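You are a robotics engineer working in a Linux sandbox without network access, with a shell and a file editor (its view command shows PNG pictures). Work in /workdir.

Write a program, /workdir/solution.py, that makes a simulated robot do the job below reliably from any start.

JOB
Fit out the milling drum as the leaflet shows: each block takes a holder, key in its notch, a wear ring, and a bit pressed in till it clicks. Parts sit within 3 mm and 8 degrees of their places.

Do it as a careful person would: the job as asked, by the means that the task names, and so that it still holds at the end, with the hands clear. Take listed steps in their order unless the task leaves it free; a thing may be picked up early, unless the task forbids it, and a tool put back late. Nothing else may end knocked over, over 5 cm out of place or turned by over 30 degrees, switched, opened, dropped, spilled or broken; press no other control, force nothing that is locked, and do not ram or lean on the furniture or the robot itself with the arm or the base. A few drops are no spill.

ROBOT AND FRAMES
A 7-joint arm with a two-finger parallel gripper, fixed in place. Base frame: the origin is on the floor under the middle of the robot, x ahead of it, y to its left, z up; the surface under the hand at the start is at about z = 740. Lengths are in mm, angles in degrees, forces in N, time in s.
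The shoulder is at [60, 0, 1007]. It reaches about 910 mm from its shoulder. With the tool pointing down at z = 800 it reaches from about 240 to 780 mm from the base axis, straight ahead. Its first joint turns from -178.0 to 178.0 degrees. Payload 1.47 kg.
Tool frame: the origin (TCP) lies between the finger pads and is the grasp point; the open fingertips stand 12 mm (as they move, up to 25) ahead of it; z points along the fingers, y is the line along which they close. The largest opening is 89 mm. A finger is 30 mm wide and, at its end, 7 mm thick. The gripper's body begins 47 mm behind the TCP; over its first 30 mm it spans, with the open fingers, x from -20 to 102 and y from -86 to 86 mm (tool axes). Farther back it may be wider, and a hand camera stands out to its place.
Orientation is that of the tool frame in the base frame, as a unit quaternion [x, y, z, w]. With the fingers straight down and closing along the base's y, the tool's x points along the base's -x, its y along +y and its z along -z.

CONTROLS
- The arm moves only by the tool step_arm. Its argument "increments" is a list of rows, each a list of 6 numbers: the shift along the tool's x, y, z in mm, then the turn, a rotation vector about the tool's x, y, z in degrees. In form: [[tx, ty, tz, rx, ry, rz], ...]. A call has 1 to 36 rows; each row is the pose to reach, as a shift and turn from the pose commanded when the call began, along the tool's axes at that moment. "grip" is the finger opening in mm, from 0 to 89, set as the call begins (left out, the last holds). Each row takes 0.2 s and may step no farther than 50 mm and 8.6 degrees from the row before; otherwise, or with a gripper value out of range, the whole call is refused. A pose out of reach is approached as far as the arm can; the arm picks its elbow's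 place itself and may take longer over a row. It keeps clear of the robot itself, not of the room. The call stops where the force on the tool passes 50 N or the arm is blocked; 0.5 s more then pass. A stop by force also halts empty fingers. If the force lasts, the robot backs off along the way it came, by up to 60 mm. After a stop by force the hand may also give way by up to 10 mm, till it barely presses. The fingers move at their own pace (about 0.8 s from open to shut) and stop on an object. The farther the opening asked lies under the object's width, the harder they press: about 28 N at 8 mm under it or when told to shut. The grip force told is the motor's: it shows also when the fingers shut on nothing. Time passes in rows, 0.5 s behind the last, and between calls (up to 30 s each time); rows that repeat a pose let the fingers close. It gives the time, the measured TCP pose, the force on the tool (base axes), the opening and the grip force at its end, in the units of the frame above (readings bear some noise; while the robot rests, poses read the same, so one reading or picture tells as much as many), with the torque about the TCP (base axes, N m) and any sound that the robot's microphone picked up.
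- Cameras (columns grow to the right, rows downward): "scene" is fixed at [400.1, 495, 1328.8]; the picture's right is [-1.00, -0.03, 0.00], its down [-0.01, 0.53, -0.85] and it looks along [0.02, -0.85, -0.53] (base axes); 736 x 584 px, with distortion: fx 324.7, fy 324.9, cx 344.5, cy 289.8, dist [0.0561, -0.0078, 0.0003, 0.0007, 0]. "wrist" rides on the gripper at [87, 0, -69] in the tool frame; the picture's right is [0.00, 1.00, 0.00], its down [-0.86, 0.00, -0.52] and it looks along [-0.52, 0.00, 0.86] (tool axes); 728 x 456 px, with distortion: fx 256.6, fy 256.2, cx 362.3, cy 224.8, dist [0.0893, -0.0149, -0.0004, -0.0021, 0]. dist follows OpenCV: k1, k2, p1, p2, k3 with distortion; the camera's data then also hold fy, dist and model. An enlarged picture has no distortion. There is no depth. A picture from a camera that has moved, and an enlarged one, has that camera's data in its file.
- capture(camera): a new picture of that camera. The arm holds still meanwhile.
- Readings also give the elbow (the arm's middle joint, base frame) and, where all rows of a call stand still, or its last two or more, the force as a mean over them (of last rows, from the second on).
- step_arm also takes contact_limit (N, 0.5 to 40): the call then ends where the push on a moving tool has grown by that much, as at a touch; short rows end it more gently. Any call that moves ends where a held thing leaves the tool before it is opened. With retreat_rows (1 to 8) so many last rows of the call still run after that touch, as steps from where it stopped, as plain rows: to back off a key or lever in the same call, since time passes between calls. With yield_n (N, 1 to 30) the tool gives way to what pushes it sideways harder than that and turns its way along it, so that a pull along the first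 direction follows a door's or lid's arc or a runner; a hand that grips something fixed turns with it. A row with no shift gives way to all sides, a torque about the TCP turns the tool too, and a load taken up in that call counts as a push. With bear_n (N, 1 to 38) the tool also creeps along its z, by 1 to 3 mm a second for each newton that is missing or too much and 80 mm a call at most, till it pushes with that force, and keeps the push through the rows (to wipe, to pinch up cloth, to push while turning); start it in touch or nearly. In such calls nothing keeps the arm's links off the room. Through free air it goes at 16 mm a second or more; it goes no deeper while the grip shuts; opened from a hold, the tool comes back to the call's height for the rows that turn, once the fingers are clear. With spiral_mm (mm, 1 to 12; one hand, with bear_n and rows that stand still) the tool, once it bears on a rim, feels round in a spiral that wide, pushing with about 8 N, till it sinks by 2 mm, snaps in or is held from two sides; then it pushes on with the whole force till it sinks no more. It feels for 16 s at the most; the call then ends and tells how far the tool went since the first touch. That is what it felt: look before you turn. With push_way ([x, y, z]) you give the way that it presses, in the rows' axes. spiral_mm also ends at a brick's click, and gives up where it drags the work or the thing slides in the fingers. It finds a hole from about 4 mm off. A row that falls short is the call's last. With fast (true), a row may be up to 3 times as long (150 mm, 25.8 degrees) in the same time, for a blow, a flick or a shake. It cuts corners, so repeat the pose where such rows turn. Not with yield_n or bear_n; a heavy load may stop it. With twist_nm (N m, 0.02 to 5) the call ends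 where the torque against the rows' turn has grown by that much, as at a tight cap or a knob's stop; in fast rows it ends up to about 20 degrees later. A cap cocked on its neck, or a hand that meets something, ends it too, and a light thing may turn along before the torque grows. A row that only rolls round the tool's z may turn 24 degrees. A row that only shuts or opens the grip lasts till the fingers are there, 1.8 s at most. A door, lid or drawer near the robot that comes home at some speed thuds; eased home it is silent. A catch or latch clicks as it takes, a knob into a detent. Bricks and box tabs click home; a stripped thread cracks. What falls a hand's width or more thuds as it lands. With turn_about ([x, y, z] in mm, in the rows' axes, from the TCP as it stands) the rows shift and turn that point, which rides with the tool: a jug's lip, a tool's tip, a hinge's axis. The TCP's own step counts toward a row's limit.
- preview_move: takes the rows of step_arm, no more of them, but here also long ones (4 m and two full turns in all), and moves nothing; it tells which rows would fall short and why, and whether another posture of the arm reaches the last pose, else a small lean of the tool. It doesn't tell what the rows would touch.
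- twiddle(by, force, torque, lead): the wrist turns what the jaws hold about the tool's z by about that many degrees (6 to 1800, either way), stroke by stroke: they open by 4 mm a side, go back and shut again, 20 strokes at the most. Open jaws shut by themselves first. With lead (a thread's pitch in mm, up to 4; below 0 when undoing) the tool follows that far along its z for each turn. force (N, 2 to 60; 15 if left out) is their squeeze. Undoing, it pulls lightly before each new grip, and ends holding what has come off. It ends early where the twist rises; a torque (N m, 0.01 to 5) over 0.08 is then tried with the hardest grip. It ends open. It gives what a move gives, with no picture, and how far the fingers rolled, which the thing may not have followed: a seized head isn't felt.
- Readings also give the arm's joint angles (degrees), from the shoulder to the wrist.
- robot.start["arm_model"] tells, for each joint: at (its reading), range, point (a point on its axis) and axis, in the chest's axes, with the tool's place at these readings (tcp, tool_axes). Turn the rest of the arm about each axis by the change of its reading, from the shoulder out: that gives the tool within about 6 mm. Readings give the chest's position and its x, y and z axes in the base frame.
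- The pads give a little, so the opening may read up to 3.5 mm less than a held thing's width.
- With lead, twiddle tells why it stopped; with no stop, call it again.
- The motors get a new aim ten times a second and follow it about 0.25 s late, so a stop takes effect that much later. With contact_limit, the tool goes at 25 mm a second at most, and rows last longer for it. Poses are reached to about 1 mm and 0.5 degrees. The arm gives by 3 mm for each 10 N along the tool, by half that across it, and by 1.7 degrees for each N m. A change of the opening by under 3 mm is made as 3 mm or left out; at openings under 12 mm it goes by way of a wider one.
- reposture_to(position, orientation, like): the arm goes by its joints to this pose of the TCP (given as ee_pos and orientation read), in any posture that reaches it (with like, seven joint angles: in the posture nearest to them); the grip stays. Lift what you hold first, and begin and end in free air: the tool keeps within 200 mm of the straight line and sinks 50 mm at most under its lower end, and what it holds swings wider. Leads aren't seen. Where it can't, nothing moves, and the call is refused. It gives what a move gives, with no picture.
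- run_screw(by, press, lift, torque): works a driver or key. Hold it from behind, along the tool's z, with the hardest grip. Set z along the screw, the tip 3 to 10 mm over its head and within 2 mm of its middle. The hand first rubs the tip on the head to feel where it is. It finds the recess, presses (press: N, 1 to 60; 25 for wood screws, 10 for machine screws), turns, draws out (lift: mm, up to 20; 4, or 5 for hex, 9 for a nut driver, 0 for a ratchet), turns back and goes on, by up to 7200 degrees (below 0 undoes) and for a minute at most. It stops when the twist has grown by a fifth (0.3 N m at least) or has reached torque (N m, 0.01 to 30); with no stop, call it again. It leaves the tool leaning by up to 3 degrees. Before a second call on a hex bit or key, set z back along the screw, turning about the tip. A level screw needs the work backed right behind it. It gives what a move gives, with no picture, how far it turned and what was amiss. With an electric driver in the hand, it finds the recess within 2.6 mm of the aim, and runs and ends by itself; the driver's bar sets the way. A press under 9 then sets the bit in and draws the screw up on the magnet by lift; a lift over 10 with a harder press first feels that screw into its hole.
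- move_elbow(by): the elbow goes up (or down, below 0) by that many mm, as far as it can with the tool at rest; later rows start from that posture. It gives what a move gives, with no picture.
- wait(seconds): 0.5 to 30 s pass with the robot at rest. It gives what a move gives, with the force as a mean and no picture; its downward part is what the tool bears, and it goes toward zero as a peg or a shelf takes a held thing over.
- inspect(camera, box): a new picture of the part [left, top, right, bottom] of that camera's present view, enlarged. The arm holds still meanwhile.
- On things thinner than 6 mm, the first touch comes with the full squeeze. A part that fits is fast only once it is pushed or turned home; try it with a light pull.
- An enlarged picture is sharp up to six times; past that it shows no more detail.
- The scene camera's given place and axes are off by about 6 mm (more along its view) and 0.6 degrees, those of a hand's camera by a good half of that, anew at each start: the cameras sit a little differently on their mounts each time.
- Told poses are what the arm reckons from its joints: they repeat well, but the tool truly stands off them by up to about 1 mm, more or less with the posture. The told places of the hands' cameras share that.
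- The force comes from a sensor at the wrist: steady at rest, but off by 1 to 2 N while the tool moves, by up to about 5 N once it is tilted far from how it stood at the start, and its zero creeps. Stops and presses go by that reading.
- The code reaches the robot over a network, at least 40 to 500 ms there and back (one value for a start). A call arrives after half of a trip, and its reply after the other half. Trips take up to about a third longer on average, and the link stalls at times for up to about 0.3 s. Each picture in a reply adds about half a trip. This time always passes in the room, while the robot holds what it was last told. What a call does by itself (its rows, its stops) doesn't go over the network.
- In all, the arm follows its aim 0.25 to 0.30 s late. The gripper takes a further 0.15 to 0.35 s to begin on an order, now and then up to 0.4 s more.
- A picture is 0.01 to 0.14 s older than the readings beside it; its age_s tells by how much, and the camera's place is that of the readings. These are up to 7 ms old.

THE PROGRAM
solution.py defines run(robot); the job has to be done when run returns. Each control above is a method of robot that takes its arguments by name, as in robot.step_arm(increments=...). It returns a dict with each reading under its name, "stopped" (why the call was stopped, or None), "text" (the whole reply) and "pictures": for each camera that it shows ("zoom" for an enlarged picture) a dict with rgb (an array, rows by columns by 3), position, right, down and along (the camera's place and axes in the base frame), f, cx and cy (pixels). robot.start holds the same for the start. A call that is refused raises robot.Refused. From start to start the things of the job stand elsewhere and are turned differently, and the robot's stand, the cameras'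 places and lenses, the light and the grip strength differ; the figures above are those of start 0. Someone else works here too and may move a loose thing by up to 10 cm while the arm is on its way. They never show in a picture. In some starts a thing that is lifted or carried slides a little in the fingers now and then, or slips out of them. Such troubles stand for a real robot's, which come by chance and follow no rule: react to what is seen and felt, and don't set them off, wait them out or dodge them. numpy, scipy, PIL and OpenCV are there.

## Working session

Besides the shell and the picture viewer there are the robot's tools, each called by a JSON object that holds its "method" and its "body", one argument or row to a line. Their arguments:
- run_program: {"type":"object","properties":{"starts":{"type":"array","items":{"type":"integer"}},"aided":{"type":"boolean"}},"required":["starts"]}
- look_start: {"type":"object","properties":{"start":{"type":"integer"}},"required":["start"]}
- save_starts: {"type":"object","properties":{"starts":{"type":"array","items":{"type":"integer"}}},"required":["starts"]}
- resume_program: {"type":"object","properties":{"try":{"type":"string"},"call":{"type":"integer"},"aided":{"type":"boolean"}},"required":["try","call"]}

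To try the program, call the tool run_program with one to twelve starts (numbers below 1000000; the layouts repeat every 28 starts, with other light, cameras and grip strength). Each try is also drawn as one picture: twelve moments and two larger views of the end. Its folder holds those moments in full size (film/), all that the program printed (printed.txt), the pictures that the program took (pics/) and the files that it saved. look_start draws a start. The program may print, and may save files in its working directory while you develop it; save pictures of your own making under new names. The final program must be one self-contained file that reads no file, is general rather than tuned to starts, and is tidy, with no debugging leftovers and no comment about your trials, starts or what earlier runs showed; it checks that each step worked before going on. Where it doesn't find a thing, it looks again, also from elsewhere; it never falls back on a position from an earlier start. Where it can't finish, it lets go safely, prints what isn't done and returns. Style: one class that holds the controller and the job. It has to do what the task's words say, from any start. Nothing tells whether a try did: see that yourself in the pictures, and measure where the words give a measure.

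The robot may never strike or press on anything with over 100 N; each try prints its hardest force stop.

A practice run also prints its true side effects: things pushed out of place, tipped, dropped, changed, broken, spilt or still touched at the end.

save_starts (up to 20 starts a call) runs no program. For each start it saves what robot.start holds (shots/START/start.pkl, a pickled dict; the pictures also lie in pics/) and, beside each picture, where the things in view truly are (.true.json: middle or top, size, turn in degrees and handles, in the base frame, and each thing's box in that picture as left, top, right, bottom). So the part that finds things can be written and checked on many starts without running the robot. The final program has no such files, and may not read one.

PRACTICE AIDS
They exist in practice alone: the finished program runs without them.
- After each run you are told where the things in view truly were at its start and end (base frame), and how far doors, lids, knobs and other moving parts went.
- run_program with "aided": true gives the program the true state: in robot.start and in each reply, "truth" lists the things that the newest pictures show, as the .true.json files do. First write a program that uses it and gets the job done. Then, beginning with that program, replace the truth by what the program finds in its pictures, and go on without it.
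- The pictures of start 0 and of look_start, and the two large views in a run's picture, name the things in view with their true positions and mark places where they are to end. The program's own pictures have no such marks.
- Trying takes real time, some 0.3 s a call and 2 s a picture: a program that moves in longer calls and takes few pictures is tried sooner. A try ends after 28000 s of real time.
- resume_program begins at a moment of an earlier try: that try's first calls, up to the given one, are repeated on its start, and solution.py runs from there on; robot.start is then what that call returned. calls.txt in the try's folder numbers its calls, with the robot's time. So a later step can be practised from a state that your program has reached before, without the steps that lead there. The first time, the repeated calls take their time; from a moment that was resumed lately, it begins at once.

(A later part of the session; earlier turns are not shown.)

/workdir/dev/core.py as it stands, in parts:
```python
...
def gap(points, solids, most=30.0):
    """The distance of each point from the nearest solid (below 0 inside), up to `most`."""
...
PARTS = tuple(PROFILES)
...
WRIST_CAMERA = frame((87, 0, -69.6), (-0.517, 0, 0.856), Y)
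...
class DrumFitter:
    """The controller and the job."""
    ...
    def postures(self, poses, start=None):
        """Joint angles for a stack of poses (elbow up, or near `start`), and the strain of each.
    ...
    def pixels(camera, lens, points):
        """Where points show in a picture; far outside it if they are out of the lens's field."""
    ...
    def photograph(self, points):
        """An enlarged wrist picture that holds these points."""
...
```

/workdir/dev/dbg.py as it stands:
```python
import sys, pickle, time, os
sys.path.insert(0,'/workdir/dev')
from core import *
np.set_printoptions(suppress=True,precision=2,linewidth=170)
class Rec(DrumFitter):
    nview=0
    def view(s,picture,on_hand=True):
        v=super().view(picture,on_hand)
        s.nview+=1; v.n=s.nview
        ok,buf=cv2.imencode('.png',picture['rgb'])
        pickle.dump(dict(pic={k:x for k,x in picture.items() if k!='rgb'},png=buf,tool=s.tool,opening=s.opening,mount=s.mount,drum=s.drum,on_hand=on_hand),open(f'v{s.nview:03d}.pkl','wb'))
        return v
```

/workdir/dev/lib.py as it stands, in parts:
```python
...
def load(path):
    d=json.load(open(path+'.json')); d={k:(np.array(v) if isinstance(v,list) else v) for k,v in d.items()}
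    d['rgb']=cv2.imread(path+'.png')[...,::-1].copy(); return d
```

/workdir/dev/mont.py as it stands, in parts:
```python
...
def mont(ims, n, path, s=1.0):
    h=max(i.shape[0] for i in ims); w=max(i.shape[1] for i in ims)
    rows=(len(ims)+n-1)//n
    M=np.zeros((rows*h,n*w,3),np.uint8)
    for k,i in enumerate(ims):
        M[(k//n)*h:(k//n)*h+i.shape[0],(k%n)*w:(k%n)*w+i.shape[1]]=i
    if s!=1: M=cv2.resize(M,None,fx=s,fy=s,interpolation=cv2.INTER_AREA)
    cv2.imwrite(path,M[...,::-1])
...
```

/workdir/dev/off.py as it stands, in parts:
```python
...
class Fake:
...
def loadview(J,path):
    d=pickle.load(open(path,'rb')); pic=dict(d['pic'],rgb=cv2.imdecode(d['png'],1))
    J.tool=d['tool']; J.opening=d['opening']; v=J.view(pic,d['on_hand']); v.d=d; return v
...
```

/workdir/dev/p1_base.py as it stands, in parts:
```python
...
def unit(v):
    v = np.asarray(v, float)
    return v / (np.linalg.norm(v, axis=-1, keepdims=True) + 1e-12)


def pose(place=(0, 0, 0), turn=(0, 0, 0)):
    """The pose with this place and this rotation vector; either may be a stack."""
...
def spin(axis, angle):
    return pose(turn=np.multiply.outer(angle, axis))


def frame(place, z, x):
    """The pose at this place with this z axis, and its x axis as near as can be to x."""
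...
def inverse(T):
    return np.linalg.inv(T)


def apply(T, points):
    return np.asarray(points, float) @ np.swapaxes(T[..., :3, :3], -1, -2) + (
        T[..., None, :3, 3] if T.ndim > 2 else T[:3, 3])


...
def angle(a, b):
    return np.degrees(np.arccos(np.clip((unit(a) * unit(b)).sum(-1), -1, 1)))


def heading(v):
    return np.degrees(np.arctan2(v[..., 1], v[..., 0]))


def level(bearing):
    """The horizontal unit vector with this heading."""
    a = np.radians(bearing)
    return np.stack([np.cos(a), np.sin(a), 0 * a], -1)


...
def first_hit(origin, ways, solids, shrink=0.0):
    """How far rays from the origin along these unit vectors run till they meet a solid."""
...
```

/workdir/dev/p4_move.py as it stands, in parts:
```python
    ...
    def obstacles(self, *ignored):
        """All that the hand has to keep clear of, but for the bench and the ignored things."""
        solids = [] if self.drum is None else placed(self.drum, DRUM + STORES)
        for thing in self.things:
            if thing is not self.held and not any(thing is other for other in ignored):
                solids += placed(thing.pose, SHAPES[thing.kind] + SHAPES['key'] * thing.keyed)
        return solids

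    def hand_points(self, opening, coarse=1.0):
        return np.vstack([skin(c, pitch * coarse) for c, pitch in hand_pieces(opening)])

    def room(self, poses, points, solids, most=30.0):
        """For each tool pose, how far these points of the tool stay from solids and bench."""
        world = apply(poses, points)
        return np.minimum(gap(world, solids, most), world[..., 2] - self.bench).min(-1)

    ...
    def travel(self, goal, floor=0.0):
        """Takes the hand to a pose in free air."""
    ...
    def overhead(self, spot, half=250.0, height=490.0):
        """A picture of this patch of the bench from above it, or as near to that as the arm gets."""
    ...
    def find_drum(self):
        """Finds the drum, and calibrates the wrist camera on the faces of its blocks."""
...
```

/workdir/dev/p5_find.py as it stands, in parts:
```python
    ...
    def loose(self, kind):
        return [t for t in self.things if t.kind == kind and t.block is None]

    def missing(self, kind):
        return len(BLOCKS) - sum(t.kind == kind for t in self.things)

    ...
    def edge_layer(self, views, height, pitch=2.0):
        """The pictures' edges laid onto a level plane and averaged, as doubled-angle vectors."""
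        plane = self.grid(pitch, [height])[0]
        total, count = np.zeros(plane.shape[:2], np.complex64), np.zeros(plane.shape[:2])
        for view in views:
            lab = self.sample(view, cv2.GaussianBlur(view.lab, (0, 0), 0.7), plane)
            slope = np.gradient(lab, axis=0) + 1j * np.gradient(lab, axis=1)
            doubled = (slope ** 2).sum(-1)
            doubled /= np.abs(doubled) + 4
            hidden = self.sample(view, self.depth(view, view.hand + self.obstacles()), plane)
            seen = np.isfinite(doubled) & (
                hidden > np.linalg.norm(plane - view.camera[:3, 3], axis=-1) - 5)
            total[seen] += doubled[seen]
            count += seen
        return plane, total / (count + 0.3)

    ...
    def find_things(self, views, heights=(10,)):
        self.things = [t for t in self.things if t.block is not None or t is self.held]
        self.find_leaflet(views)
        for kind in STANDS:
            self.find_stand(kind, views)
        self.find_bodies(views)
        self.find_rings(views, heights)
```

View /workdir/start0/pics/000_scene.png

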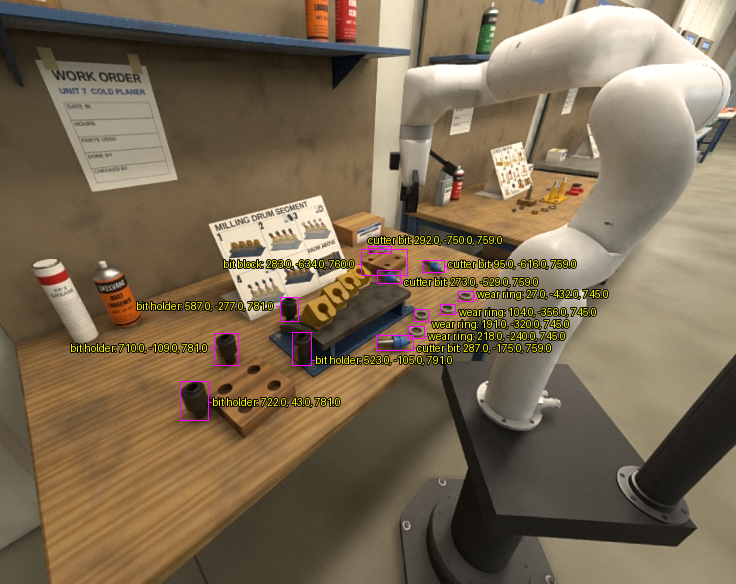

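```bash
cd /workdir; cat dev/m.py dev/mont.py dev/t3.py dev/build.sh; python3 - <<'E'
import json
d=json.load(open('shots/0/pics/000_scene.true.json'))
print(d.keys())
for t in d['things']: print(t)
E
```

```text
import sys,cv2,glob
sys.path.insert(0,'/workdir/dev')
from mont import mont
# usage: m.py out ncol scale files...
out,n,s=sys.argv[1],int(sys.argv[2]),float(sys.argv[3])
ims=[]
for f in sys.argv[4:]:
    i=cv2.imread(f)[...,::-1].copy()
    cv2.putText(i,f.split('/')[-1][:-4],(4,18),0,0.6,(255,0,255),2)
    ims.append(i)
mont(ims,n,f'/workdir/view/{out}.png',s)
import pickle, cv2, numpy as np, sys
def mont(ims, n, path, s=1.0):
    h=max(i.shape[0] for i in ims); w=max(i.shape[1] for i in ims)
    rows=(len(ims)+n-1)//n
    M=np.zeros((rows*h,n*w,3),np.uint8)
    for k,i in enumerate(ims):
        M[(k//n)*h:(k//n)*h+i.shape[0],(k%n)*w:(k%n)*w+i.shape[1]]=i
    if s!=1: M=cv2.resize(M,None,fx=s,fy=s,interpolation=cv2.INTER_AREA)
    cv2.imwrite(path,M[...,::-1])
if __name__=='__main__':
    for g in range(0,12,6):
        ims=[]
        for s in range(g+2,g+8):
            d=pickle.load(open(f'shots/{s}/start.pkl','rb'))
            ims.append(d['pictures']['scene']['rgb'])
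        mont(ims,3,f'view/scene{g}.png',0.9)
from off import *
ims=[]
for n in map(int,sys.argv[1:]):
    J=survey(n); im=mosaic(J,J.row+J.raw,1.6); cv2.putText(im,str(n),(5,30),0,1,(255,0,255),2)
    for x in(0,200,400): im[int((480-x)/1.6),::6]=(0,255,0)
    r=apply(inverse(J.drum),J.shoulder); cv2.circle(im,(int((640-r[1])/1.6),int((480-r[0])/1.6)),int(720/1.6),(255,0,0),1)
    ims.append(im)
mont(ims,2,'/workdir/view/a.png')
#!/bin/bash
cd /workdir/dev; cat p[0-9]_*.py > core.py
dict_keys(['time_s', 'things'])
{'name': 'bit holder', 'centre': [722.0, 43.0, 781.0], 'size': [44.0, 49.0, 83.0], 'yaw': 58.0, 'tilt': 0, 'foot_top_z': [740.0, 823.0], 'box': [180, 381, 208, 420]}
{'name': 'wear ring', 'centre': [191.0, -320.0, 745.0], 'size': [44.0, 44.0, 10.0], 'yaw': -93.0, 'tilt': 0, 'foot_top_z': [740.0, 750.0], 'box': [414, 309, 428, 321]}
{'name': 'bit holder', 'centre': [710.0, -109.0, 781.0], 'size': [44.0, 49.0, 83.0], 'yaw': 135.0, 'tilt': 0, 'foot_top_z': [740.0, 823.0], 'box': [214, 333, 238, 365]}
{'name': 'wear ring', 'centre': [218.0, -240.0, 745.0], 'size': [44.0, 44.0, 10.0], 'yaw': 156.0, 'tilt': 0, 'foot_top_z': [740.0, 750.0], 'box': [408, 326, 424, 338]}
{'name': 'bit holder', 'centre': [587.0, -277.0, 781.0], 'size': [44.0, 49.0, 83.0], 'yaw': 86.0, 'tilt': 0, 'foot_top_z': [740.0, 823.0], 'box': [280, 297, 298, 321]}
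{'name': 'wear ring', 'centre': [104.0, -356.0, 745.0], 'size': [44.0, 44.0, 10.0], 'yaw': 86.0, 'tilt': 0, 'foot_top_z': [740.0, 750.0], 'box': [440, 304, 455, 314]}
{'name': 'bit holder', 'centre': [523.0, -105.0, 791.0], 'size': [44.0, 49.0, 83.0], 'yaw': 154.0, 'tilt': 0, 'foot_top_z': [750.0, 833.0], 'box': [292, 332, 311, 365]}
{'name': 'wear ring', 'centre': [27.0, -432.0, 745.0], 'size': [44.0, 44.0, 10.0], 'yaw': 142.0, 'tilt': 0, 'foot_top_z': [740.0, 750.0], 'box': [458, 291, 473, 301]}
{'name': 'cutter bit', 'centre': [287.0, -175.0, 759.0], 'size': [38.0, 38.0, 97.0], 'yaw': -174.0, 'tilt': 90, 'foot_top_z': [740.0, 778.0], 'box': [376, 335, 413, 350]}
{'name': 'cutter bit', 'centre': [273.0, -529.0, 759.0], 'size': [38.0, 38.0, 97.0], 'yaw': 49.0, 'tilt': 90, 'foot_top_z': [736.0, 781.0], 'box': [377, 270, 400, 283]}
{'name': 'cutter bit', 'centre': [95.0, -616.0, 759.0], 'size': [38.0, 38.0, 97.0], 'yaw': 126.0, 'tilt': 90, 'foot_top_z': [740.0, 778.0], 'box': [422, 260, 444, 272]}
{'name': 'cutter bit', 'centre': [292.0, -750.0, 759.0], 'size': [38.0, 38.0, 97.0], 'yaw': 178.0, 'tilt': 90, 'foot_top_z': [740.0, 778.0], 'box': [368, 246, 391, 253]}
{'name': 'bit block', 'centre': [283.0, -634.0, 760.0], 'size': [130.0, 130.0, 40.0], 'yaw': -126.0, 'tilt': 0, 'foot_top_z': [740.0, 780.0], 'box': [361, 249, 407, 275]}
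```

```bash
cd /workdir/dev; cat >> p4_move.py <<'E'

    def survey(self):
        """Pictures of the whole bench, so close together that each spot shows in several."""
        spots = apply(self.drum, [(x, way * y, 0) for x, way in ((-70, 1), (170, -1))
                                  for y in (-460, -230, 0, 230, 460)])
        return [self.overhead(spot) for spot in spots]
E
./build.sh; cat > ../solution.py <<'E'
import sys; sys.path.insert(0,'/workdir/dev')
from dbg import *
def run(robot):
    t=time.time(); J=Rec(robot)
    vs=J.find_drum()
    J.survey()
    print('ok',len(vs),J.reply['t'],round(time.time()-t))
E
python3 - <<'E'
import pickle
d=pickle.load(open('/workdir/shots/0/start.pkl','rb')); print(d['arm_model']['range']); print(d.keys())
E
```

```text
[[-175.0, 175.0], [-116.0, 118.0], [-175.0, 175.0], [-3.0, 181.0], [-175.0, 175.0], [-95.0, 178.0], [-175.0, 175.0]]
dict_keys(['stopped', 'text', 't', 'ee_pos', 'orientation', 'force', 'torque', 'gripper_width', 'grip_force', 'joint angles', 'elbow', 'chest position', 'chest axes', 'pictures', 'arm_model'])
```

{"method": "run_program", "body": {
  "starts": [11,18]
}}

```text
start 11: the program ran to its end; ended at 51 s after 33 calls; force stops 0; side effects: none; picture: runs/012_start11/film.png
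truly, at the start (base frame, mm): bit holder middle [282.0, 211.0, 781.0], turned 173.0 degrees; wear ring middle [614.0, -118.0, 745.0], turned -125.0 degrees; bit holder middle [285.0, 467.0, 781.0], turned -93.0 degrees; wear ring middle [579.0, -395.0, 745.0], turned -140.0 degrees; bit holder middle [439.0, 306.0, 772.0], turned 51.0 degrees; wear ring middle [456.0, -374.0, 745.0], turned -3.0 degrees; bit holder middle [570.0, 260.0, 781.0], turned 176.0 degrees; wear ring middle [260.0, -87.0, 745.0], turned -68.0 degrees; cutter bit middle [285.0, 30.0, 759.0], turned -179.0 degrees; cutter bit middle [283.0, -312.0, 759.0], turned 47.0 degrees; cutter bit middle [331.0, -236.0, 759.0], turned -137.0 degrees; cutter bit middle [502.0, -123.0, 762.0], turned -42.0 degrees; bit block middle [490.0, -235.0, 760.0], turned -90.0 degrees
truly, at the end (base frame, mm): bit holder middle [282.0, 211.0, 781.0], turned 173.0 degrees; wear ring middle [614.0, -118.0, 745.0], turned -125.0 degrees; bit holder middle [285.0, 467.0, 781.0], turned -93.0 degrees; wear ring middle [579.0, -395.0, 745.0], turned -140.0 degrees; bit holder middle [439.0, 306.0, 772.0], turned 51.0 degrees; wear ring middle [456.0, -374.0, 745.0], turned -3.0 degrees; bit holder middle [570.0, 260.0, 781.0], turned 176.0 degrees; wear ring middle [260.0, -87.0, 745.0], turned -68.0 degrees; cutter bit middle [285.0, 30.0, 759.0], turned -179.0 degrees; cutter bit middle [283.0, -312.0, 759.0], turned 47.0 degrees; cutter bit middle [331.0, -236.0, 759.0], turned -137.0 degrees; cutter bit middle [502.0, -123.0, 762.0], turned -42.0 degrees; bit block middle [490.0, -235.0, 760.0], turned -90.0 degrees
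ok 5 50.6 45

start 18: the program ran to its end; ended at 54 s after 35 calls; force stops 0; side effects: none; picture: runs/012_start18/film.png
truly, at the start (base frame, mm): bit holder middle [394.0, 348.0, 791.0], turned -42.0 degrees; wear ring middle [340.0, -146.0, 745.0], turned -127.0 degrees; bit holder middle [539.0, 373.0, 783.0], turned -121.0 degrees; wear ring middle [354.0, -287.0, 745.0], turned -148.0 degrees; bit holder middle [279.0, 534.0, 781.0], turned -86.0 degrees; wear ring middle [333.0, 61.0, 745.0], turned 108.0 degrees; bit holder middle [592.0, 417.0, 781.0], turned -177.0 degrees; wear ring middle [482.0, -147.0, 745.0], turned 62.0 degrees; cutter bit middle [335.0, -146.0, 763.0], turned 102.0 degrees; cutter bit middle [456.0, -175.0, 759.0], turned 44.0 degrees; cutter bit middle [293.0, -83.0, 759.0], turned -176.0 degrees; cutter bit middle [539.0, -106.0, 759.0], turned 67.0 degrees; bit block middle [571.0, -239.0, 760.0], turned -115.0 degrees
truly, at the end (base frame, mm): bit holder middle [394.0, 348.0, 791.0], turned -42.0 degrees; wear ring middle [340.0, -146.0, 745.0], turned -127.0 degrees; bit holder middle [539.0, 373.0, 783.0], turned -121.0 degrees; wear ring middle [354.0, -287.0, 745.0], turned -148.0 degrees; bit holder middle [279.0, 534.0, 781.0], turned -86.0 degrees; wear ring middle [333.0, 61.0, 745.0], turned 108.0 degrees; bit holder middle [592.0, 417.0, 781.0], turned -177.0 degrees; wear ring middle [482.0, -147.0, 745.0], turned 62.0 degrees; cutter bit middle [335.0, -146.0, 763.0], turned 102.0 degrees; cutter bit middle [456.0, -175.0, 759.0], turned 44.0 degrees; cutter bit middle [293.0, -83.0, 759.0], turned -176.0 degrees; cutter bit middle [539.0, -106.0, 759.0], turned 67.0 degrees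; bit block middle [571.0, -239.0, 760.0], turned -115.0 degrees
ok 5 53.7 47
```

```bash
cd /workdir/dev; cat >> p4_move.py <<'E'

    def close_look(self, spot, count=3, half=65.0):
        """Pictures of what lies about this spot, from near by and from different sides."""
        out = unit((spot - self.shoulder) * (1, 1, 0))
        solids = self.obstacles()
        poses, costs = [], []
        for tilt, bearing, distance, dip in product((15, 35, 55), range(0, 360, 45),
                                                    (200, 270, 350), (0, 22)):
            way = level(heading(out) + bearing) * np.tan(np.radians(tilt)) - Z
            camera = frame(spot - distance * unit(way), way, np.cross(out, Z)) @ spin(X, -dip)
            poses.append(camera @ inverse(WRIST_CAMERA))
            costs.append(distance / 100 + abs(tilt - 30) / 30)
        poses = np.array(poses)
        ways = apply(poses, WRIST_CAMERA[:3, 3:].T)[:, 0] - spot
        costs = np.array(costs) + self.postures(poses)[1] + np.maximum(0, poses[:, 2, 2] + 0.6) * 5
        costs[self.room(poses, self.hand_points(self.opening, 2), solids) < 22] = np.inf
        beyond = [s for s in solids if gap(spot[None], [s])[0] > 12]
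        costs[first_hit(spot, unit(ways), beyond) < np.linalg.norm(ways, axis=1)] += 3
        views = []
        while len(views) < count and np.isfinite(costs.min()):
            best = costs.argmin()
            costs += 5 * np.maximum(0, 1 - angle(ways, ways[best]) / 55)
            costs[best] = np.inf
            self.travel(poses[best])
            views.append(self.photograph(spot + half * np.vstack([np.eye(3), -np.eye(3)])))
        return views
E
./build.sh; cat > t5.py <<'E'
from off import *
J=DrumFitter(Fake(0)); J.drum=pose((400,-300,740),Z*-45)
def tr(T,f=0): print(T[:3,3].round(),T[:3,0].round(2),T[:3,2].round(2),J.postures(T[None])[0][0].round()); J.tool=T
J.travel=tr; J.photograph=lambda p: print('   px',J.pixels(J.tool@WRIST_CAMERA,J.lens,p.mean(0)[None]))
for s in ((722,43,790),(523,-105,790),(287,-175,760),(868,13,760)):
    t=time.time(); print(s); J.close_look(np.array(s,float)); print(time.time()-t)
E
python3 t5.py
```

```text
(722, 43, 790)
[687. -14. 868.] [ 0.87 -0.24  0.42] [ 0.48  0.52 -0.7 ] [-10.  26.   0. 108.  69.  40. -57.]
   px [[362.3 224.8]]
[724.  82. 885.] [0.96 0.27 0.04] [ 0.14 -0.34 -0.93] [ 14.  41.  -0.  74. -24.  63.   9.]
   px [[362.3 224.8]]
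[604.  83. 853.] [0.81 0.12 0.57] [ 0.57 -0.36 -0.74] [ 15.  15.  -0. 126. -78.  30.  83.]
   px [[362.21 119.77]]
0.08907628059387207
(523, -105, 790)
[ 546. -110.  890.] [ 0.97 -0.22 -0.07] [-0.07  0.01 -1.  ] [-13.  13.   0. 113.   0.  58.  -0.]
   px [[362.3 224.8]]
[465. -23. 886.] [ 0.98 -0.13  0.13] [ 0.03 -0.59 -0.81] [ 14.  -0.   0. 135. -42.  60.  50.]
   px [[362.21 119.77]]
[ 416. -238. 1009.] [ 0.94 -0.31  0.13] [ 0.28  0.52 -0.81] [-51.  -1.   0. 115.  33.  83. -45.]
   px [[362.21 119.77]]
0.09177207946777344
(287, -175, 760)
[ 292. -179.  899.] [ 0.71 -0.55 -0.44] [-0.35  0.27 -0.9 ] [-38.  -7.   0. 135.   0.  78.  -0.]
   px [[362.21 119.77]]
[286. -53. 827.] [ 0.86 -0.5   0.09] [-0.37 -0.74 -0.57] [ 20.   4.   0. 149. -35.  77.  78.]
   px [[362.21 119.77]]
[ 169. -206.  827.] [ 0.7  -0.71  0.09] [ 0.62  0.54 -0.57] [-96.   4.  -0. 149.  35.  77. -78.]
   px [[362.21 119.77]]
0.09327507019042969
(868, 13, 760)
[754. -36. 823.] [ 0.82 -0.05  0.57] [ 0.54  0.41 -0.74] [ -9.  40.   1.  94.  67.  31. -68.]
   px [[362.21 119.77]]
[829.  67. 838.] [0.85 0.31 0.42] [ 0.52 -0.48 -0.7 ] [ 13.  56.  -1.  66. -56.  44.  39.]
   px [[362.3 224.8]]
[830. -42. 838.] [ 0.86 -0.28  0.42] [ 0.51  0.5  -0.7 ] [-11.  56.   1.  66.  56.  44. -39.]
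   px [[362.3 224.8]]
0.08645153045654297
```

```bash
cd /workdir; cat > solution.py <<'E'
import sys; sys.path.insert(0,'/workdir/dev')
from dbg import *
def run(robot):
    t=time.time(); J=Rec(robot)
    vs=J.find_drum()
    sv=J.survey()
    J.find_things(sv+vs[1:])
    rec=dict(calib=[v.n for v in vs],row=[v.n for v in sv],close=[])
    for h in J.loose('holder'):
        try: rec['close'].append((h.pose,[v.n for v in J.close_look(apply(h.pose,Z*50))]))
        except Trouble as e: print(e)
    pickle.dump(rec,open('rec.pkl','wb'))
    print('ok',[J.missing(k) for k in PARTS],round(time.time()-t))
E
sed -i 's/            doubled \/= np.abs(doubled) + 4/            doubled *= 1 \/ (np.abs(doubled) + 4)/' dev/p5_find.py; dev/build.sh
```

```text
(no output)
```

{"method": "run_program", "body": {
  "starts": [0,3,5,9,11,12,13,15,18,19,20,27]
}}

```text
start 0: the program ran to its end; ended at 141 s after 80 calls; force stops 0; side effects: none; picture: runs/013_start0/film.png
truly, at the start (base frame, mm): bit holder middle [722.0, 43.0, 781.0], turned 58.0 degrees; wear ring middle [191.0, -320.0, 745.0], turned -93.0 degrees; bit holder middle [710.0, -109.0, 781.0], turned 135.0 degrees; wear ring middle [218.0, -240.0, 745.0], turned 156.0 degrees; bit holder middle [587.0, -277.0, 781.0], turned 86.0 degrees; wear ring middle [104.0, -356.0, 745.0], turned 86.0 degrees; bit holder middle [523.0, -105.0, 791.0], turned 154.0 degrees; wear ring middle [27.0, -432.0, 745.0], turned 142.0 degrees; cutter bit middle [287.0, -175.0, 759.0], turned -174.0 degrees; cutter bit middle [273.0, -529.0, 759.0], turned 49.0 degrees; cutter bit middle [95.0, -616.0, 759.0], turned 126.0 degrees; cutter bit middle [292.0, -750.0, 759.0], turned 178.0 degrees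; bit block middle [283.0, -634.0, 760.0], turned -126.0 degrees
truly, at the end (base frame, mm): bit holder middle [722.0, 43.0, 781.0], turned 58.0 degrees; wear ring middle [191.0, -320.0, 745.0], turned -93.0 degrees; bit holder middle [710.0, -109.0, 781.0], turned 135.0 degrees; wear ring middle [218.0, -240.0, 745.0], turned 156.0 degrees; bit holder middle [587.0, -277.0, 781.0], turned 86.0 degrees; wear ring middle [104.0, -356.0, 745.0], turned 86.0 degrees; bit holder middle [523.0, -105.0, 791.0], turned 154.0 degrees; wear ring middle [27.0, -432.0, 745.0], turned 142.0 degrees; cutter bit middle [287.0, -175.0, 759.0], turned -174.0 degrees; cutter bit middle [273.0, -529.0, 759.0], turned 49.0 degrees; cutter bit middle [95.0, -616.0, 759.0], turned 126.0 degrees; cutter bit middle [292.0, -750.0, 759.0], turned 178.0 degrees; holder block middle [623.0, 2.0, 758.0], turned -128.0 degrees; leaflet middle [628.0, -496.0, 873.0], turned -134.0 degrees
ok [0, 0, 0] 170

start 3: the program ran to its end; ended at 108 s after 75 calls; force stops 0; side effects: none; picture: runs/013_start3/film.png
truly, at the start (base frame, mm): bit holder middle [576.0, 298.0, 791.0], turned 19.0 degrees; wear ring middle [434.0, -198.0, 745.0], turned -173.0 degrees; bit holder middle [534.0, 548.0, 781.0], turned -179.0 degrees; wear ring middle [640.0, -382.0, 745.0], turned 93.0 degrees; bit holder middle [423.0, 239.0, 781.0], turned 74.0 degrees; wear ring middle [476.0, -356.0, 745.0], turned -74.0 degrees; bit holder middle [775.0, 419.0, 781.0], turned -19.0 degrees; wear ring middle [432.0, -38.0, 745.0], turned -69.0 degrees; cutter bit middle [598.0, -134.0, 759.0], turned -116.0 degrees; cutter bit middle [436.0, -195.0, 763.0], turned 103.0 degrees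; cutter bit middle [505.0, -267.0, 759.0], turned -138.0 degrees; cutter bit middle [806.0, -170.0, 759.0], turned -43.0 degrees
truly, at the end (base frame, mm): bit holder middle [576.0, 298.0, 791.0], turned 19.0 degrees; wear ring middle [434.0, -198.0, 745.0], turned -173.0 degrees; bit holder middle [534.0, 548.0, 781.0], turned -179.0 degrees; wear ring middle [640.0, -382.0, 745.0], turned 93.0 degrees; bit holder middle [423.0, 239.0, 781.0], turned 74.0 degrees; wear ring middle [476.0, -356.0, 745.0], turned -74.0 degrees; bit holder middle [775.0, 419.0, 781.0], turned -19.0 degrees; wear ring middle [432.0, -38.0, 745.0], turned -69.0 degrees; cutter bit middle [598.0, -134.0, 759.0], turned -116.0 degrees; cutter bit middle [436.0, -195.0, 763.0], turned 103.0 degrees; cutter bit middle [505.0, -267.0, 759.0], turned -138.0 degrees; cutter bit middle [806.0, -170.0, 759.0], turned -43.0 degrees; holder block middle [677.0, 461.0, 758.0], turned -88.0 degrees; leaflet middle [916.0, 89.0, 873.0], turned -83.0 degrees; penetrating oil can middle [1040.0, 560.0, 839.0], turned -96.0 degrees; grease cartridge middle [1040.0, 660.0, 855.0], turned -86.0 degrees
ok [0, 0, 0] 148

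start 5: the program ran to its end; ended at 107 s after 74 calls; force stops 0; side effects: none; picture: runs/013_start5/film.png
truly, at the start (base frame, mm): bit holder middle [434.0, 547.0, 791.0], turned -93.0 degrees; wear ring middle [342.0, 109.0, 745.0], turned 5.0 degrees; bit holder middle [405.0, 797.0, 781.0], turned 45.0 degrees; wear ring middle [260.0, 52.0, 745.0], turned 72.0 degrees; bit holder middle [308.0, 458.0, 781.0], turned -98.0 degrees; wear ring middle [349.0, -52.0, 745.0], turned -59.0 degrees; bit holder middle [260.0, 668.0, 781.0], turned -105.0 degrees; wear ring middle [449.0, -60.0, 745.0], turned -48.0 degrees; cutter bit middle [291.0, -89.0, 759.0], turned 46.0 degrees; cutter bit middle [581.0, 154.0, 759.0], turned 86.0 degrees; cutter bit middle [229.0, -45.0, 759.0], turned 92.0 degrees; cutter bit middle [598.0, 223.0, 759.0], turned -8.0 degrees
truly, at the end (base frame, mm): bit holder middle [434.0, 547.0, 791.0], turned -93.0 degrees; wear ring middle [342.0, 109.0, 745.0], turned 5.0 degrees; bit holder middle [405.0, 797.0, 781.0], turned 45.0 degrees; wear ring middle [260.0, 52.0, 745.0], turned 72.0 degrees; bit holder middle [308.0, 458.0, 781.0], turned -98.0 degrees; wear ring middle [349.0, -52.0, 745.0], turned -59.0 degrees; bit holder middle [260.0, 668.0, 781.0], turned -105.0 degrees; wear ring middle [449.0, -60.0, 745.0], turned -48.0 degrees; cutter bit middle [291.0, -89.0, 759.0], turned 46.0 degrees; cutter bit middle [581.0, 154.0, 759.0], turned 86.0 degrees; cutter bit middle [229.0, -45.0, 759.0], turned 92.0 degrees; cutter bit middle [598.0, 223.0, 759.0], turned -8.0 degrees; holder block middle [410.0, 685.0, 758.0], turned -90.0 degrees
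ok [0, 0, 0] 142

start 9: the program ran to its end; ended at 99 s after 66 calls; force stops 0; side effects: none; picture: runs/013_start9/film.png
truly, at the start (base frame, mm): bit holder middle [868.0, 13.0, 781.0], turned 170.0 degrees; wear ring middle [243.0, -433.0, 745.0], turned 30.0 degrees; bit holder middle [657.0, 51.0, 781.0], turned 134.0 degrees; wear ring middle [494.0, -515.0, 745.0], turned 35.0 degrees; bit holder middle [804.0, -190.0, 781.0], turned -140.0 degrees; wear ring middle [130.0, -606.0, 745.0], turned 139.0 degrees; bit holder middle [500.0, -63.0, 781.0], turned -3.0 degrees; wear ring middle [380.0, -262.0, 745.0], turned 64.0 degrees; cutter bit middle [371.0, -716.0, 759.0], turned 125.0 degrees; cutter bit middle [164.0, -457.0, 759.0], turned -160.0 degrees; cutter bit middle [318.0, -472.0, 759.0], turned 152.0 degrees; cutter bit middle [277.0, -322.0, 759.0], turned 110.0 degrees
truly, at the end (base frame, mm): bit holder middle [868.0, 13.0, 781.0], turned 170.0 degrees; wear ring middle [243.0, -433.0, 745.0], turned 30.0 degrees; bit holder middle [657.0, 51.0, 781.0], turned 134.0 degrees; wear ring middle [494.0, -515.0, 745.0], turned 35.0 degrees; bit holder middle [804.0, -190.0, 781.0], turned -140.0 degrees; wear ring middle [130.0, -606.0, 745.0], turned 139.0 degrees; bit holder middle [500.0, -63.0, 781.0], turned -3.0 degrees; wear ring middle [380.0, -262.0, 745.0], turned 64.0 degrees; cutter bit middle [371.0, -716.0, 759.0], turned 125.0 degrees; cutter bit middle [164.0, -457.0, 759.0], turned -160.0 degrees; cutter bit middle [318.0, -472.0, 759.0], turned 152.0 degrees; cutter bit middle [277.0, -322.0, 759.0], turned 110.0 degrees; holder block middle [739.0, -53.0, 758.0], turned -135.0 degrees
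ok [0, 0, 0] 136

start 11: the program ran to its end; ended at 127 s after 73 calls; force stops 0; side effects: none; picture: runs/013_start11/film.png
truly, at the start (base frame, mm): bit holder middle [282.0, 211.0, 781.0], turned 173.0 degrees; wear ring middle [614.0, -118.0, 745.0], turned -125.0 degrees; bit holder middle [285.0, 467.0, 781.0], turned -93.0 degrees; wear ring middle [579.0, -395.0, 745.0], turned -140.0 degrees; bit holder middle [439.0, 306.0, 772.0], turned 51.0 degrees; wear ring middle [456.0, -374.0, 745.0], turned -3.0 degrees; bit holder middle [570.0, 260.0, 781.0], turned 176.0 degrees; wear ring middle [260.0, -87.0, 745.0], turned -68.0 degrees; cutter bit middle [285.0, 30.0, 759.0], turned -179.0 degrees; cutter bit middle [283.0, -312.0, 759.0], turned 47.0 degrees; cutter bit middle [331.0, -236.0, 759.0], turned -137.0 degrees; cutter bit middle [502.0, -123.0, 762.0], turned -42.0 degrees; bit block middle [490.0, -235.0, 760.0], turned -90.0 degrees
truly, at the end (base frame, mm): bit holder middle [282.0, 211.0, 781.0], turned 173.0 degrees; wear ring middle [614.0, -118.0, 745.0], turned -125.0 degrees; bit holder middle [285.0, 467.0, 781.0], turned -93.0 degrees; wear ring middle [579.0, -395.0, 745.0], turned -140.0 degrees; bit holder middle [439.0, 306.0, 772.0], turned 51.0 degrees; wear ring middle [456.0, -374.0, 745.0], turned -3.0 degrees; bit holder middle [570.0, 260.0, 781.0], turned 176.0 degrees; wear ring middle [260.0, -87.0, 745.0], turned -68.0 degrees; cutter bit middle [285.0, 30.0, 759.0], turned -179.0 degrees; cutter bit middle [283.0, -312.0, 759.0], turned 47.0 degrees; cutter bit middle [331.0, -236.0, 759.0], turned -137.0 degrees; cutter bit middle [502.0, -123.0, 762.0], turned -42.0 degrees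; holder block middle [480.0, 434.0, 758.0], turned -85.0 degrees
ok [0, 0, 0] 157

start 12: the program ran to its end; ended at 122 s after 79 calls; force stops 0; side effects: none; picture: runs/013_start12/film.png
truly, at the start (base frame, mm): bit holder middle [339.0, 122.0, 781.0], turned -166.0 degrees; wear ring middle [296.0, 22.0, 745.0], turned -178.0 degrees; bit holder middle [491.0, 508.0, 765.0], turned -23.0 degrees; wear ring middle [317.0, -201.0, 745.0], turned 65.0 degrees; bit holder middle [286.0, -29.0, 760.0], turned -99.0 degrees; wear ring middle [403.0, -373.0, 745.0], turned 166.0 degrees; bit holder middle [335.0, 389.0, 781.0], turned 162.0 degrees; wear ring middle [391.0, -266.0, 745.0], turned -172.0 degrees; cutter bit middle [753.0, -50.0, 759.0], turned 43.0 degrees; cutter bit middle [744.0, -133.0, 759.0], turned 50.0 degrees; cutter bit middle [402.0, -381.0, 768.0], turned -167.0 degrees; cutter bit middle [669.0, -369.0, 759.0], turned -50.0 degrees; holder block middle [516.0, 348.0, 758.0], turned -84.0 degrees
truly, at the end (base frame, mm): bit holder middle [339.0, 122.0, 781.0], turned -166.0 degrees; wear ring middle [296.0, 22.0, 745.0], turned -178.0 degrees; bit holder middle [491.0, 508.0, 765.0], turned -23.0 degrees; wear ring middle [317.0, -201.0, 745.0], turned 65.0 degrees; bit holder middle [286.0, -29.0, 760.0], turned -99.0 degrees; wear ring middle [403.0, -373.0, 745.0], turned 166.0 degrees; bit holder middle [335.0, 389.0, 781.0], turned 162.0 degrees; wear ring middle [391.0, -266.0, 745.0], turned -172.0 degrees; cutter bit middle [753.0, -50.0, 759.0], turned 43.0 degrees; cutter bit middle [744.0, -133.0, 759.0], turned 50.0 degrees; cutter bit middle [402.0, -381.0, 768.0], turned -167.0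 degrees; cutter bit middle [669.0, -369.0, 759.0], turned -50.0 degrees; holder block middle [516.0, 348.0, 758.0], turned -84.0 degrees
ok [0, 0, 0] 155

start 13: the program ran to its end; ended at 86 s after 61 calls; force stops 0; side effects: none; picture: runs/013_start13/film.png
truly, at the start (base frame, mm): bit holder middle [158.0, 370.0, 781.0], turned 1.0 degrees; wear ring middle [649.0, 35.0, 745.0], turned 76.0 degrees; bit holder middle [115.0, 447.0, 781.0], turned -20.0 degrees; wear ring middle [267.0, 304.0, 745.0], turned 1.0 degrees; bit holder middle [-3.0, 569.0, 781.0], turned -141.0 degrees; wear ring middle [804.0, 215.0, 745.0], turned 49.0 degrees; bit holder middle [258.0, 690.0, 760.0], turned -121.0 degrees; wear ring middle [420.0, 90.0, 745.0], turned 9.0 degrees; cutter bit middle [819.0, 170.0, 759.0], turned 61.0 degrees; cutter bit middle [489.0, 160.0, 759.0], turned -104.0 degrees; cutter bit middle [736.0, 296.0, 759.0], turned 18.0 degrees; cutter bit middle [535.0, 187.0, 759.0], turned -93.0 degrees; leaflet middle [516.0, 590.0, 873.0], turned -45.0 degrees
truly, at the end (base frame, mm): bit holder middle [158.0, 370.0, 781.0], turned 1.0 degrees; wear ring middle [649.0, 35.0, 745.0], turned 76.0 degrees; bit holder middle [115.0, 447.0, 781.0], turned -20.0 degrees; wear ring middle [267.0, 304.0, 745.0], turned 1.0 degrees; bit holder middle [-3.0, 569.0, 781.0], turned -141.0 degrees; wear ring middle [804.0, 215.0, 745.0], turned 49.0 degrees; bit holder middle [258.0, 690.0, 760.0], turned -121.0 degrees; wear ring middle [420.0, 90.0, 745.0], turned 9.0 degrees; cutter bit middle [819.0, 170.0, 759.0], turned 61.0 degrees; cutter bit middle [489.0, 160.0, 759.0], turned -104.0 degrees; cutter bit middle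 [736.0, 296.0, 759.0], turned 18.0 degrees; cutter bit middle [535.0, 187.0, 759.0], turned -93.0 degrees; holder block middle [124.0, 598.0, 758.0], turned -45.0 degrees
ok [0, 0, 0] 131

start 15: the program ran to its end; ended at 95 s after 68 calls; force stops 0; side effects: none; picture: runs/013_start15/film.png
truly, at the start (base frame, mm): bit holder middle [387.0, 105.0, 781.0], turned 109.0 degrees; wear ring middle [480.0, -349.0, 745.0], turned -104.0 degrees; bit holder middle [467.0, 201.0, 761.0], turned -169.0 degrees; wear ring middle [407.0, -23.0, 745.0], turned 138.0 degrees; bit holder middle [612.0, 201.0, 781.0], turned -96.0 degrees; wear ring middle [516.0, -583.0, 745.0], turned -29.0 degrees; bit holder middle [581.0, 275.0, 781.0], turned -120.0 degrees; wear ring middle [635.0, -493.0, 745.0], turned 55.0 degrees; cutter bit middle [745.0, -77.0, 759.0], turned -132.0 degrees; cutter bit middle [346.0, -465.0, 759.0], turned 173.0 degrees; cutter bit middle [572.0, -531.0, 759.0], turned -154.0 degrees; cutter bit middle [386.0, -217.0, 759.0], turned -36.0 degrees
truly, at the end (base frame, mm): bit holder middle [387.0, 105.0, 781.0], turned 109.0 degrees; bit holder middle [467.0, 201.0, 761.0], turned -169.0 degrees; wear ring middle [407.0, -23.0, 745.0], turned 138.0 degrees; bit holder middle [612.0, 201.0, 781.0], turned -96.0 degrees; bit holder middle [581.0, 275.0, 781.0], turned -120.0 degrees; wear ring middle [635.0, -493.0, 745.0], turned 55.0 degrees; cutter bit middle [745.0, -77.0, 759.0], turned -132.0 degrees; cutter bit middle [346.0, -465.0, 759.0], turned 173.0 degrees; cutter bit middle [572.0, -531.0, 759.0], turned -154.0 degrees; cutter bit middle [386.0, -217.0, 759.0], turned -36.0 degrees; holder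 block middle [480.0, 313.0, 758.0], turned -97.0 degrees
ok [0, 0, 0] 136

start 18: the program ran to its end; ended at 123 s after 73 calls; force stops 0; side effects: none; picture: runs/013_start18/film.png
truly, at the start (base frame, mm): bit holder middle [394.0, 348.0, 791.0], turned -42.0 degrees; wear ring middle [340.0, -146.0, 745.0], turned -127.0 degrees; bit holder middle [539.0, 373.0, 783.0], turned -121.0 degrees; wear ring middle [354.0, -287.0, 745.0], turned -148.0 degrees; bit holder middle [279.0, 534.0, 781.0], turned -86.0 degrees; wear ring middle [333.0, 61.0, 745.0], turned 108.0 degrees; bit holder middle [592.0, 417.0, 781.0], turned -177.0 degrees; wear ring middle [482.0, -147.0, 745.0], turned 62.0 degrees; cutter bit middle [335.0, -146.0, 763.0], turned 102.0 degrees; cutter bit middle [456.0, -175.0, 759.0], turned 44.0 degrees; cutter bit middle [293.0, -83.0, 759.0], turned -176.0 degrees; cutter bit middle [539.0, -106.0, 759.0], turned 67.0 degrees; bit block middle [571.0, -239.0, 760.0], turned -115.0 degrees
truly, at the end (base frame, mm): bit holder middle [394.0, 348.0, 791.0], turned -42.0 degrees; wear ring middle [340.0, -146.0, 745.0], turned -127.0 degrees; bit holder middle [539.0, 373.0, 783.0], turned -121.0 degrees; wear ring middle [354.0, -287.0, 745.0], turned -148.0 degrees; bit holder middle [279.0, 534.0, 781.0], turned -86.0 degrees; wear ring middle [333.0, 61.0, 745.0], turned 108.0 degrees; bit holder middle [592.0, 417.0, 781.0], turned -177.0 degrees; wear ring middle [482.0, -147.0, 745.0], turned 62.0 degrees; cutter bit middle [335.0, -146.0, 763.0], turned 102.0 degrees; cutter bit middle [456.0, -175.0, 759.0], turned 44.0 degrees; cutter bit middle [293.0, -83.0, 759.0], turned -176.0 degrees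; cutter bit middle [539.0, -106.0, 759.0], turned 67.0 degrees; holder block middle [389.0, 507.0, 758.0], turned -74.0 degrees
ok [0, 0, 0] 157

start 19: the program ran to its end; ended at 94 s after 71 calls; force stops 0; side effects: none; picture: runs/013_start19/film.png
truly, at the start (base frame, mm): bit holder middle [241.0, 658.0, 781.0], turned -120.0 degrees; wear ring middle [389.0, 132.0, 745.0], turned 74.0 degrees; bit holder middle [360.0, 582.0, 781.0], turned -172.0 degrees; wear ring middle [855.0, 177.0, 745.0], turned -121.0 degrees; bit holder middle [180.0, 379.0, 781.0], turned -42.0 degrees; wear ring middle [815.0, 352.0, 745.0], turned 172.0 degrees; bit holder middle [95.0, 401.0, 760.0], turned -32.0 degrees; wear ring middle [580.0, 76.0, 745.0], turned 140.0 degrees; cutter bit middle [494.0, 98.0, 759.0], turned 32.0 degrees; cutter bit middle [627.0, -27.0, 759.0], turned -36.0 degrees; cutter bit middle [424.0, 102.0, 759.0], turned 8.0 degrees; cutter bit middle [816.0, 360.0, 768.0], turned -20.0 degrees; holder block middle [152.0, 577.0, 758.0], turned -45.0 degrees
truly, at the end (base frame, mm): bit holder middle [241.0, 658.0, 781.0], turned -120.0 degrees; wear ring middle [389.0, 132.0, 745.0], turned 74.0 degrees; bit holder middle [360.0, 582.0, 781.0], turned -172.0 degrees; wear ring middle [855.0, 177.0, 745.0], turned -121.0 degrees; bit holder middle [180.0, 379.0, 781.0], turned -42.0 degrees; wear ring middle [815.0, 352.0, 745.0], turned 172.0 degrees; bit holder middle [95.0, 401.0, 760.0], turned -32.0 degrees; wear ring middle [580.0, 76.0, 745.0], turned 140.0 degrees; cutter bit middle [494.0, 98.0, 759.0], turned 32.0 degrees; cutter bit middle [627.0, -27.0, 759.0], turned -36.0 degrees; cutter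 bit middle [424.0, 102.0, 759.0], turned 8.0 degrees; cutter bit middle [816.0, 360.0, 768.0], turned -20.0 degrees; holder block middle [152.0, 577.0, 758.0], turned -45.0 degrees
ok [0, 0, 0] 138

start 20: the program ran to its end; ended at 108 s after 70 calls; force stops 0; side effects: none; picture: runs/013_start20/film.png
truly, at the start (base frame, mm): bit holder middle [349.0, 164.0, 781.0], turned -23.0 degrees; wear ring middle [323.0, -54.0, 745.0], turned -33.0 degrees; bit holder middle [476.0, 244.0, 791.0], turned 60.0 degrees; wear ring middle [490.0, -453.0, 745.0], turned 109.0 degrees; bit holder middle [628.0, 207.0, 781.0], turned -99.0 degrees; wear ring middle [381.0, -261.0, 745.0], turned -169.0 degrees; bit holder middle [622.0, 285.0, 781.0], turned 131.0 degrees; wear ring middle [395.0, -180.0, 745.0], turned 114.0 degrees; cutter bit middle [596.0, -315.0, 788.0], turned -164.0 degrees; cutter bit middle [437.0, -354.0, 759.0], turned -95.0 degrees; cutter bit middle [435.0, -173.0, 760.0], turned -88.0 degrees; cutter bit middle [703.0, -231.0, 789.0], turned 65.0 degrees; holder block middle [460.0, 385.0, 758.0], turned -90.0 degrees
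truly, at the end (base frame, mm): bit holder middle [349.0, 164.0, 781.0], turned -23.0 degrees; wear ring middle [323.0, -54.0, 745.0], turned -33.0 degrees; bit holder middle [476.0, 244.0, 791.0], turned 60.0 degrees; wear ring middle [490.0, -453.0, 745.0], turned 109.0 degrees; bit holder middle [628.0, 207.0, 781.0], turned -99.0 degrees; wear ring middle [381.0, -261.0, 745.0], turned -169.0 degrees; bit holder middle [701.0, 331.0, 760.0], turned -89.0 degrees; wear ring middle [395.0, -180.0, 745.0], turned 114.0 degrees; cutter bit middle [596.0, -315.0, 788.0], turned -164.0 degrees; cutter bit middle [437.0, -354.0, 759.0], turned -95.0 degrees; cutter bit middle [435.0, -173.0, 760.0], turned -88.0 degrees; cutter bit middle [703.0, -231.0, 789.0], turned 65.0 degrees; holder block middle [460.0, 385.0, 758.0], turned -90.0 degrees; leaflet middle [855.0, 67.0, 873.0], turned -102.0 degrees; bit block middle [614.0, -227.0, 760.0], turned -71.0 degrees
ok [0, 0, 0] 146

start 27: the program ran to its end; ended at 112 s after 74 calls; force stops 0; side effects: none; picture: runs/013_start27/film.png
truly, at the start (base frame, mm): bit holder middle [411.0, 372.0, 766.0], turned 46.0 degrees; wear ring middle [366.0, -101.0, 745.0], turned -12.0 degrees; bit holder middle [294.0, 347.0, 781.0], turned -59.0 degrees; wear ring middle [614.0, -17.0, 745.0], turned 117.0 degrees; bit holder middle [276.0, 486.0, 781.0], turned -86.0 degrees; wear ring middle [315.0, 26.0, 745.0], turned -148.0 degrees; bit holder middle [300.0, 165.0, 781.0], turned -126.0 degrees; wear ring middle [636.0, -152.0, 745.0], turned 86.0 degrees; cutter bit middle [258.0, -127.0, 759.0], turned -70.0 degrees; cutter bit middle [310.0, 73.0, 759.0], turned 93.0 degrees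; cutter bit middle [238.0, -296.0, 759.0], turned -139.0 degrees; cutter bit middle [372.0, -313.0, 759.0], turned -135.0 degrees; holder block middle [419.0, 486.0, 758.0], turned -92.0 degrees
truly, at the end (base frame, mm): bit holder middle [411.0, 372.0, 766.0], turned 46.0 degrees; wear ring middle [366.0, -101.0, 745.0], turned -12.0 degrees; bit holder middle [294.0, 347.0, 781.0], turned -59.0 degrees; wear ring middle [614.0, -17.0, 745.0], turned 117.0 degrees; bit holder middle [276.0, 486.0, 781.0], turned -86.0 degrees; wear ring middle [315.0, 26.0, 745.0], turned -148.0 degrees; bit holder middle [300.0, 165.0, 781.0], turned -126.0 degrees; wear ring middle [636.0, -152.0, 745.0], turned 86.0 degrees; cutter bit middle [258.0, -127.0, 759.0], turned -70.0 degrees; cutter bit middle [310.0, 73.0, 759.0], turned 93.0 degrees; cutter bit middle [238.0, -296.0, 759.0], turned -139.0 degrees; cutter bit middle [372.0, -313.0, 759.0], turned -135.0 degrees; holder block middle [419.0, 486.0, 758.0], turned -92.0 degrees
ok [0, 0, 0] 141
```

```bash
cd /workdir/dev; cat >> off.py <<'E'
def record(n):
    D=[d for d in sorted(glob.glob(f'/workdir/runs/*_start{n}')) if glob.glob(d+'/rec.pkl')][-1]
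    rec=pickle.load(open(D+'/rec.pkl','rb')); J=DrumFitter(Fake(n)); f=lambda k:f'{D}/v{k:03d}.pkl'
    d=pickle.load(open(f(rec['row'][-1]),'rb')); J.mount=d['mount']; J.drum=d['drum']; J.bench=J.drum[2,3]
    J.calib=[loadview(J,f(k)) for k in rec['calib']]; J.row=[loadview(J,f(k)) for k in rec['row']]
    J.close=[(T,[loadview(J,f(k)) for k in ks]) for T,ks in rec['close']]; J.raw=[]
    return J
E
sed -i 's/J=survey(n)/J=record(n)/' t4.py
cat > t6.py <<'E'
from off import *
ims=[]
for n in map(int,sys.argv[1:]):
    J=record(n)
    for T,vs in J.close: ims+= [v.rgb[:,137:590] for v in vs]
mont(ims,6,'/workdir/view/a.png',0.6)
E
python3 t6.py 20 12; python3 t4.py 0 3 5 9 11 12 13 15 18 19 20 27 | grep -v '   leaflet'
```

```text
0 ['leaflet', 'holder stand', 'bit stand'] b0.71 b0.74 b0.77 b0.70 h0.66 h0.67 h0.63 h0.71 r0.92 r0.89 r0.91 r0.88 10.2
3 ['leaflet', 'holder stand', 'bit stand'] b0.69 b0.76 b0.67 b0.75 h0.68 h0.66 h0.66 h0.59 r0.91 r0.88 r0.90 r0.74 9.8
5 ['leaflet', 'holder stand', 'bit stand'] b0.74 b0.72 b0.71 b0.72 h0.77 h0.70 h0.43 h0.58 r0.80 r0.79 r0.77 r0.83 9.0
   MISSED holder [434.0, 547.0, 791.0] 0 [ -6. 198.  50.]
9 ['leaflet', 'holder stand', 'bit stand'] b0.58 b0.65 b0.72 b0.69 h0.57 h0.60 h0.64 h0.64 r0.88 r0.79 r0.81 r0.86 8.4
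   off bit [277.0, -322.0, 759.0] 2.3 tilt 90 89.0
11 ['leaflet', 'holder stand', 'bit stand'] b0.71 b0.64 b0.63 b0.63 h0.61 h0.68 h0.51 h0.62 r0.68 r0.75 r0.67 r0.78 9.0
   off bit [331.0, -236.0, 759.0] 2.6 tilt 90 89.0
12 ['leaflet', 'holder stand', 'bit stand'] b0.57 b0.52 b0.60 b0.50 h0.66 h0.59 h0.64 h0.63 r0.78 r0.91 r0.88 r0.22 r0.29 r0.59 9.2
   off bit [402.0, -381.0, 768.0] 3.2 tilt 101 102.0
13 ['leaflet', 'holder stand', 'bit stand'] b0.60 b0.71 b0.64 b0.63 h0.53 h0.70 h0.67 h0.64 r0.87 r0.83 r0.82 r0.86 9.2
15 ['leaflet', 'holder stand', 'bit stand'] b0.74 b0.75 b0.74 b0.78 h0.70 h0.65 h0.66 h0.76 r0.87 r0.87 r0.90 r0.86 10.2
18 ['leaflet', 'holder stand', 'bit stand'] b0.67 b0.75 b0.70 b0.47 h0.70 h0.62 h0.66 h0.38! h0.65 r0.92 r0.88 r0.91 r0.64 10.6
   off bit [293.0, -83.0, 759.0] 7.8 tilt 90 80.0
19 ['leaflet', 'holder stand', 'bit stand'] b0.73 b0.68 b0.74 b0.71 h0.65 h0.65 h0.73 h0.60 r0.87 r0.89 r0.82 r0.35 r0.57 10.3
20 ['leaflet', 'holder stand', 'bit stand'] b0.69 b0.57 b0.45 b0.44 h0.56 h0.53 h0.69 h0.58 r0.79 r0.86 r0.81 r0.72 10.4
   off bit [596.0, -315.0, 788.0] 2.8 tilt 0 176.0
   off bit [703.0, -231.0, 789.0] 3.0 tilt 0 176.0
27 ['leaflet', 'holder stand', 'bit stand'] b0.73 b0.68 b0.71 b0.75 h0.52 h0.72 h0.65 h0.61 r0.83 r0.79 r0.85 r0.83 9.7
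```

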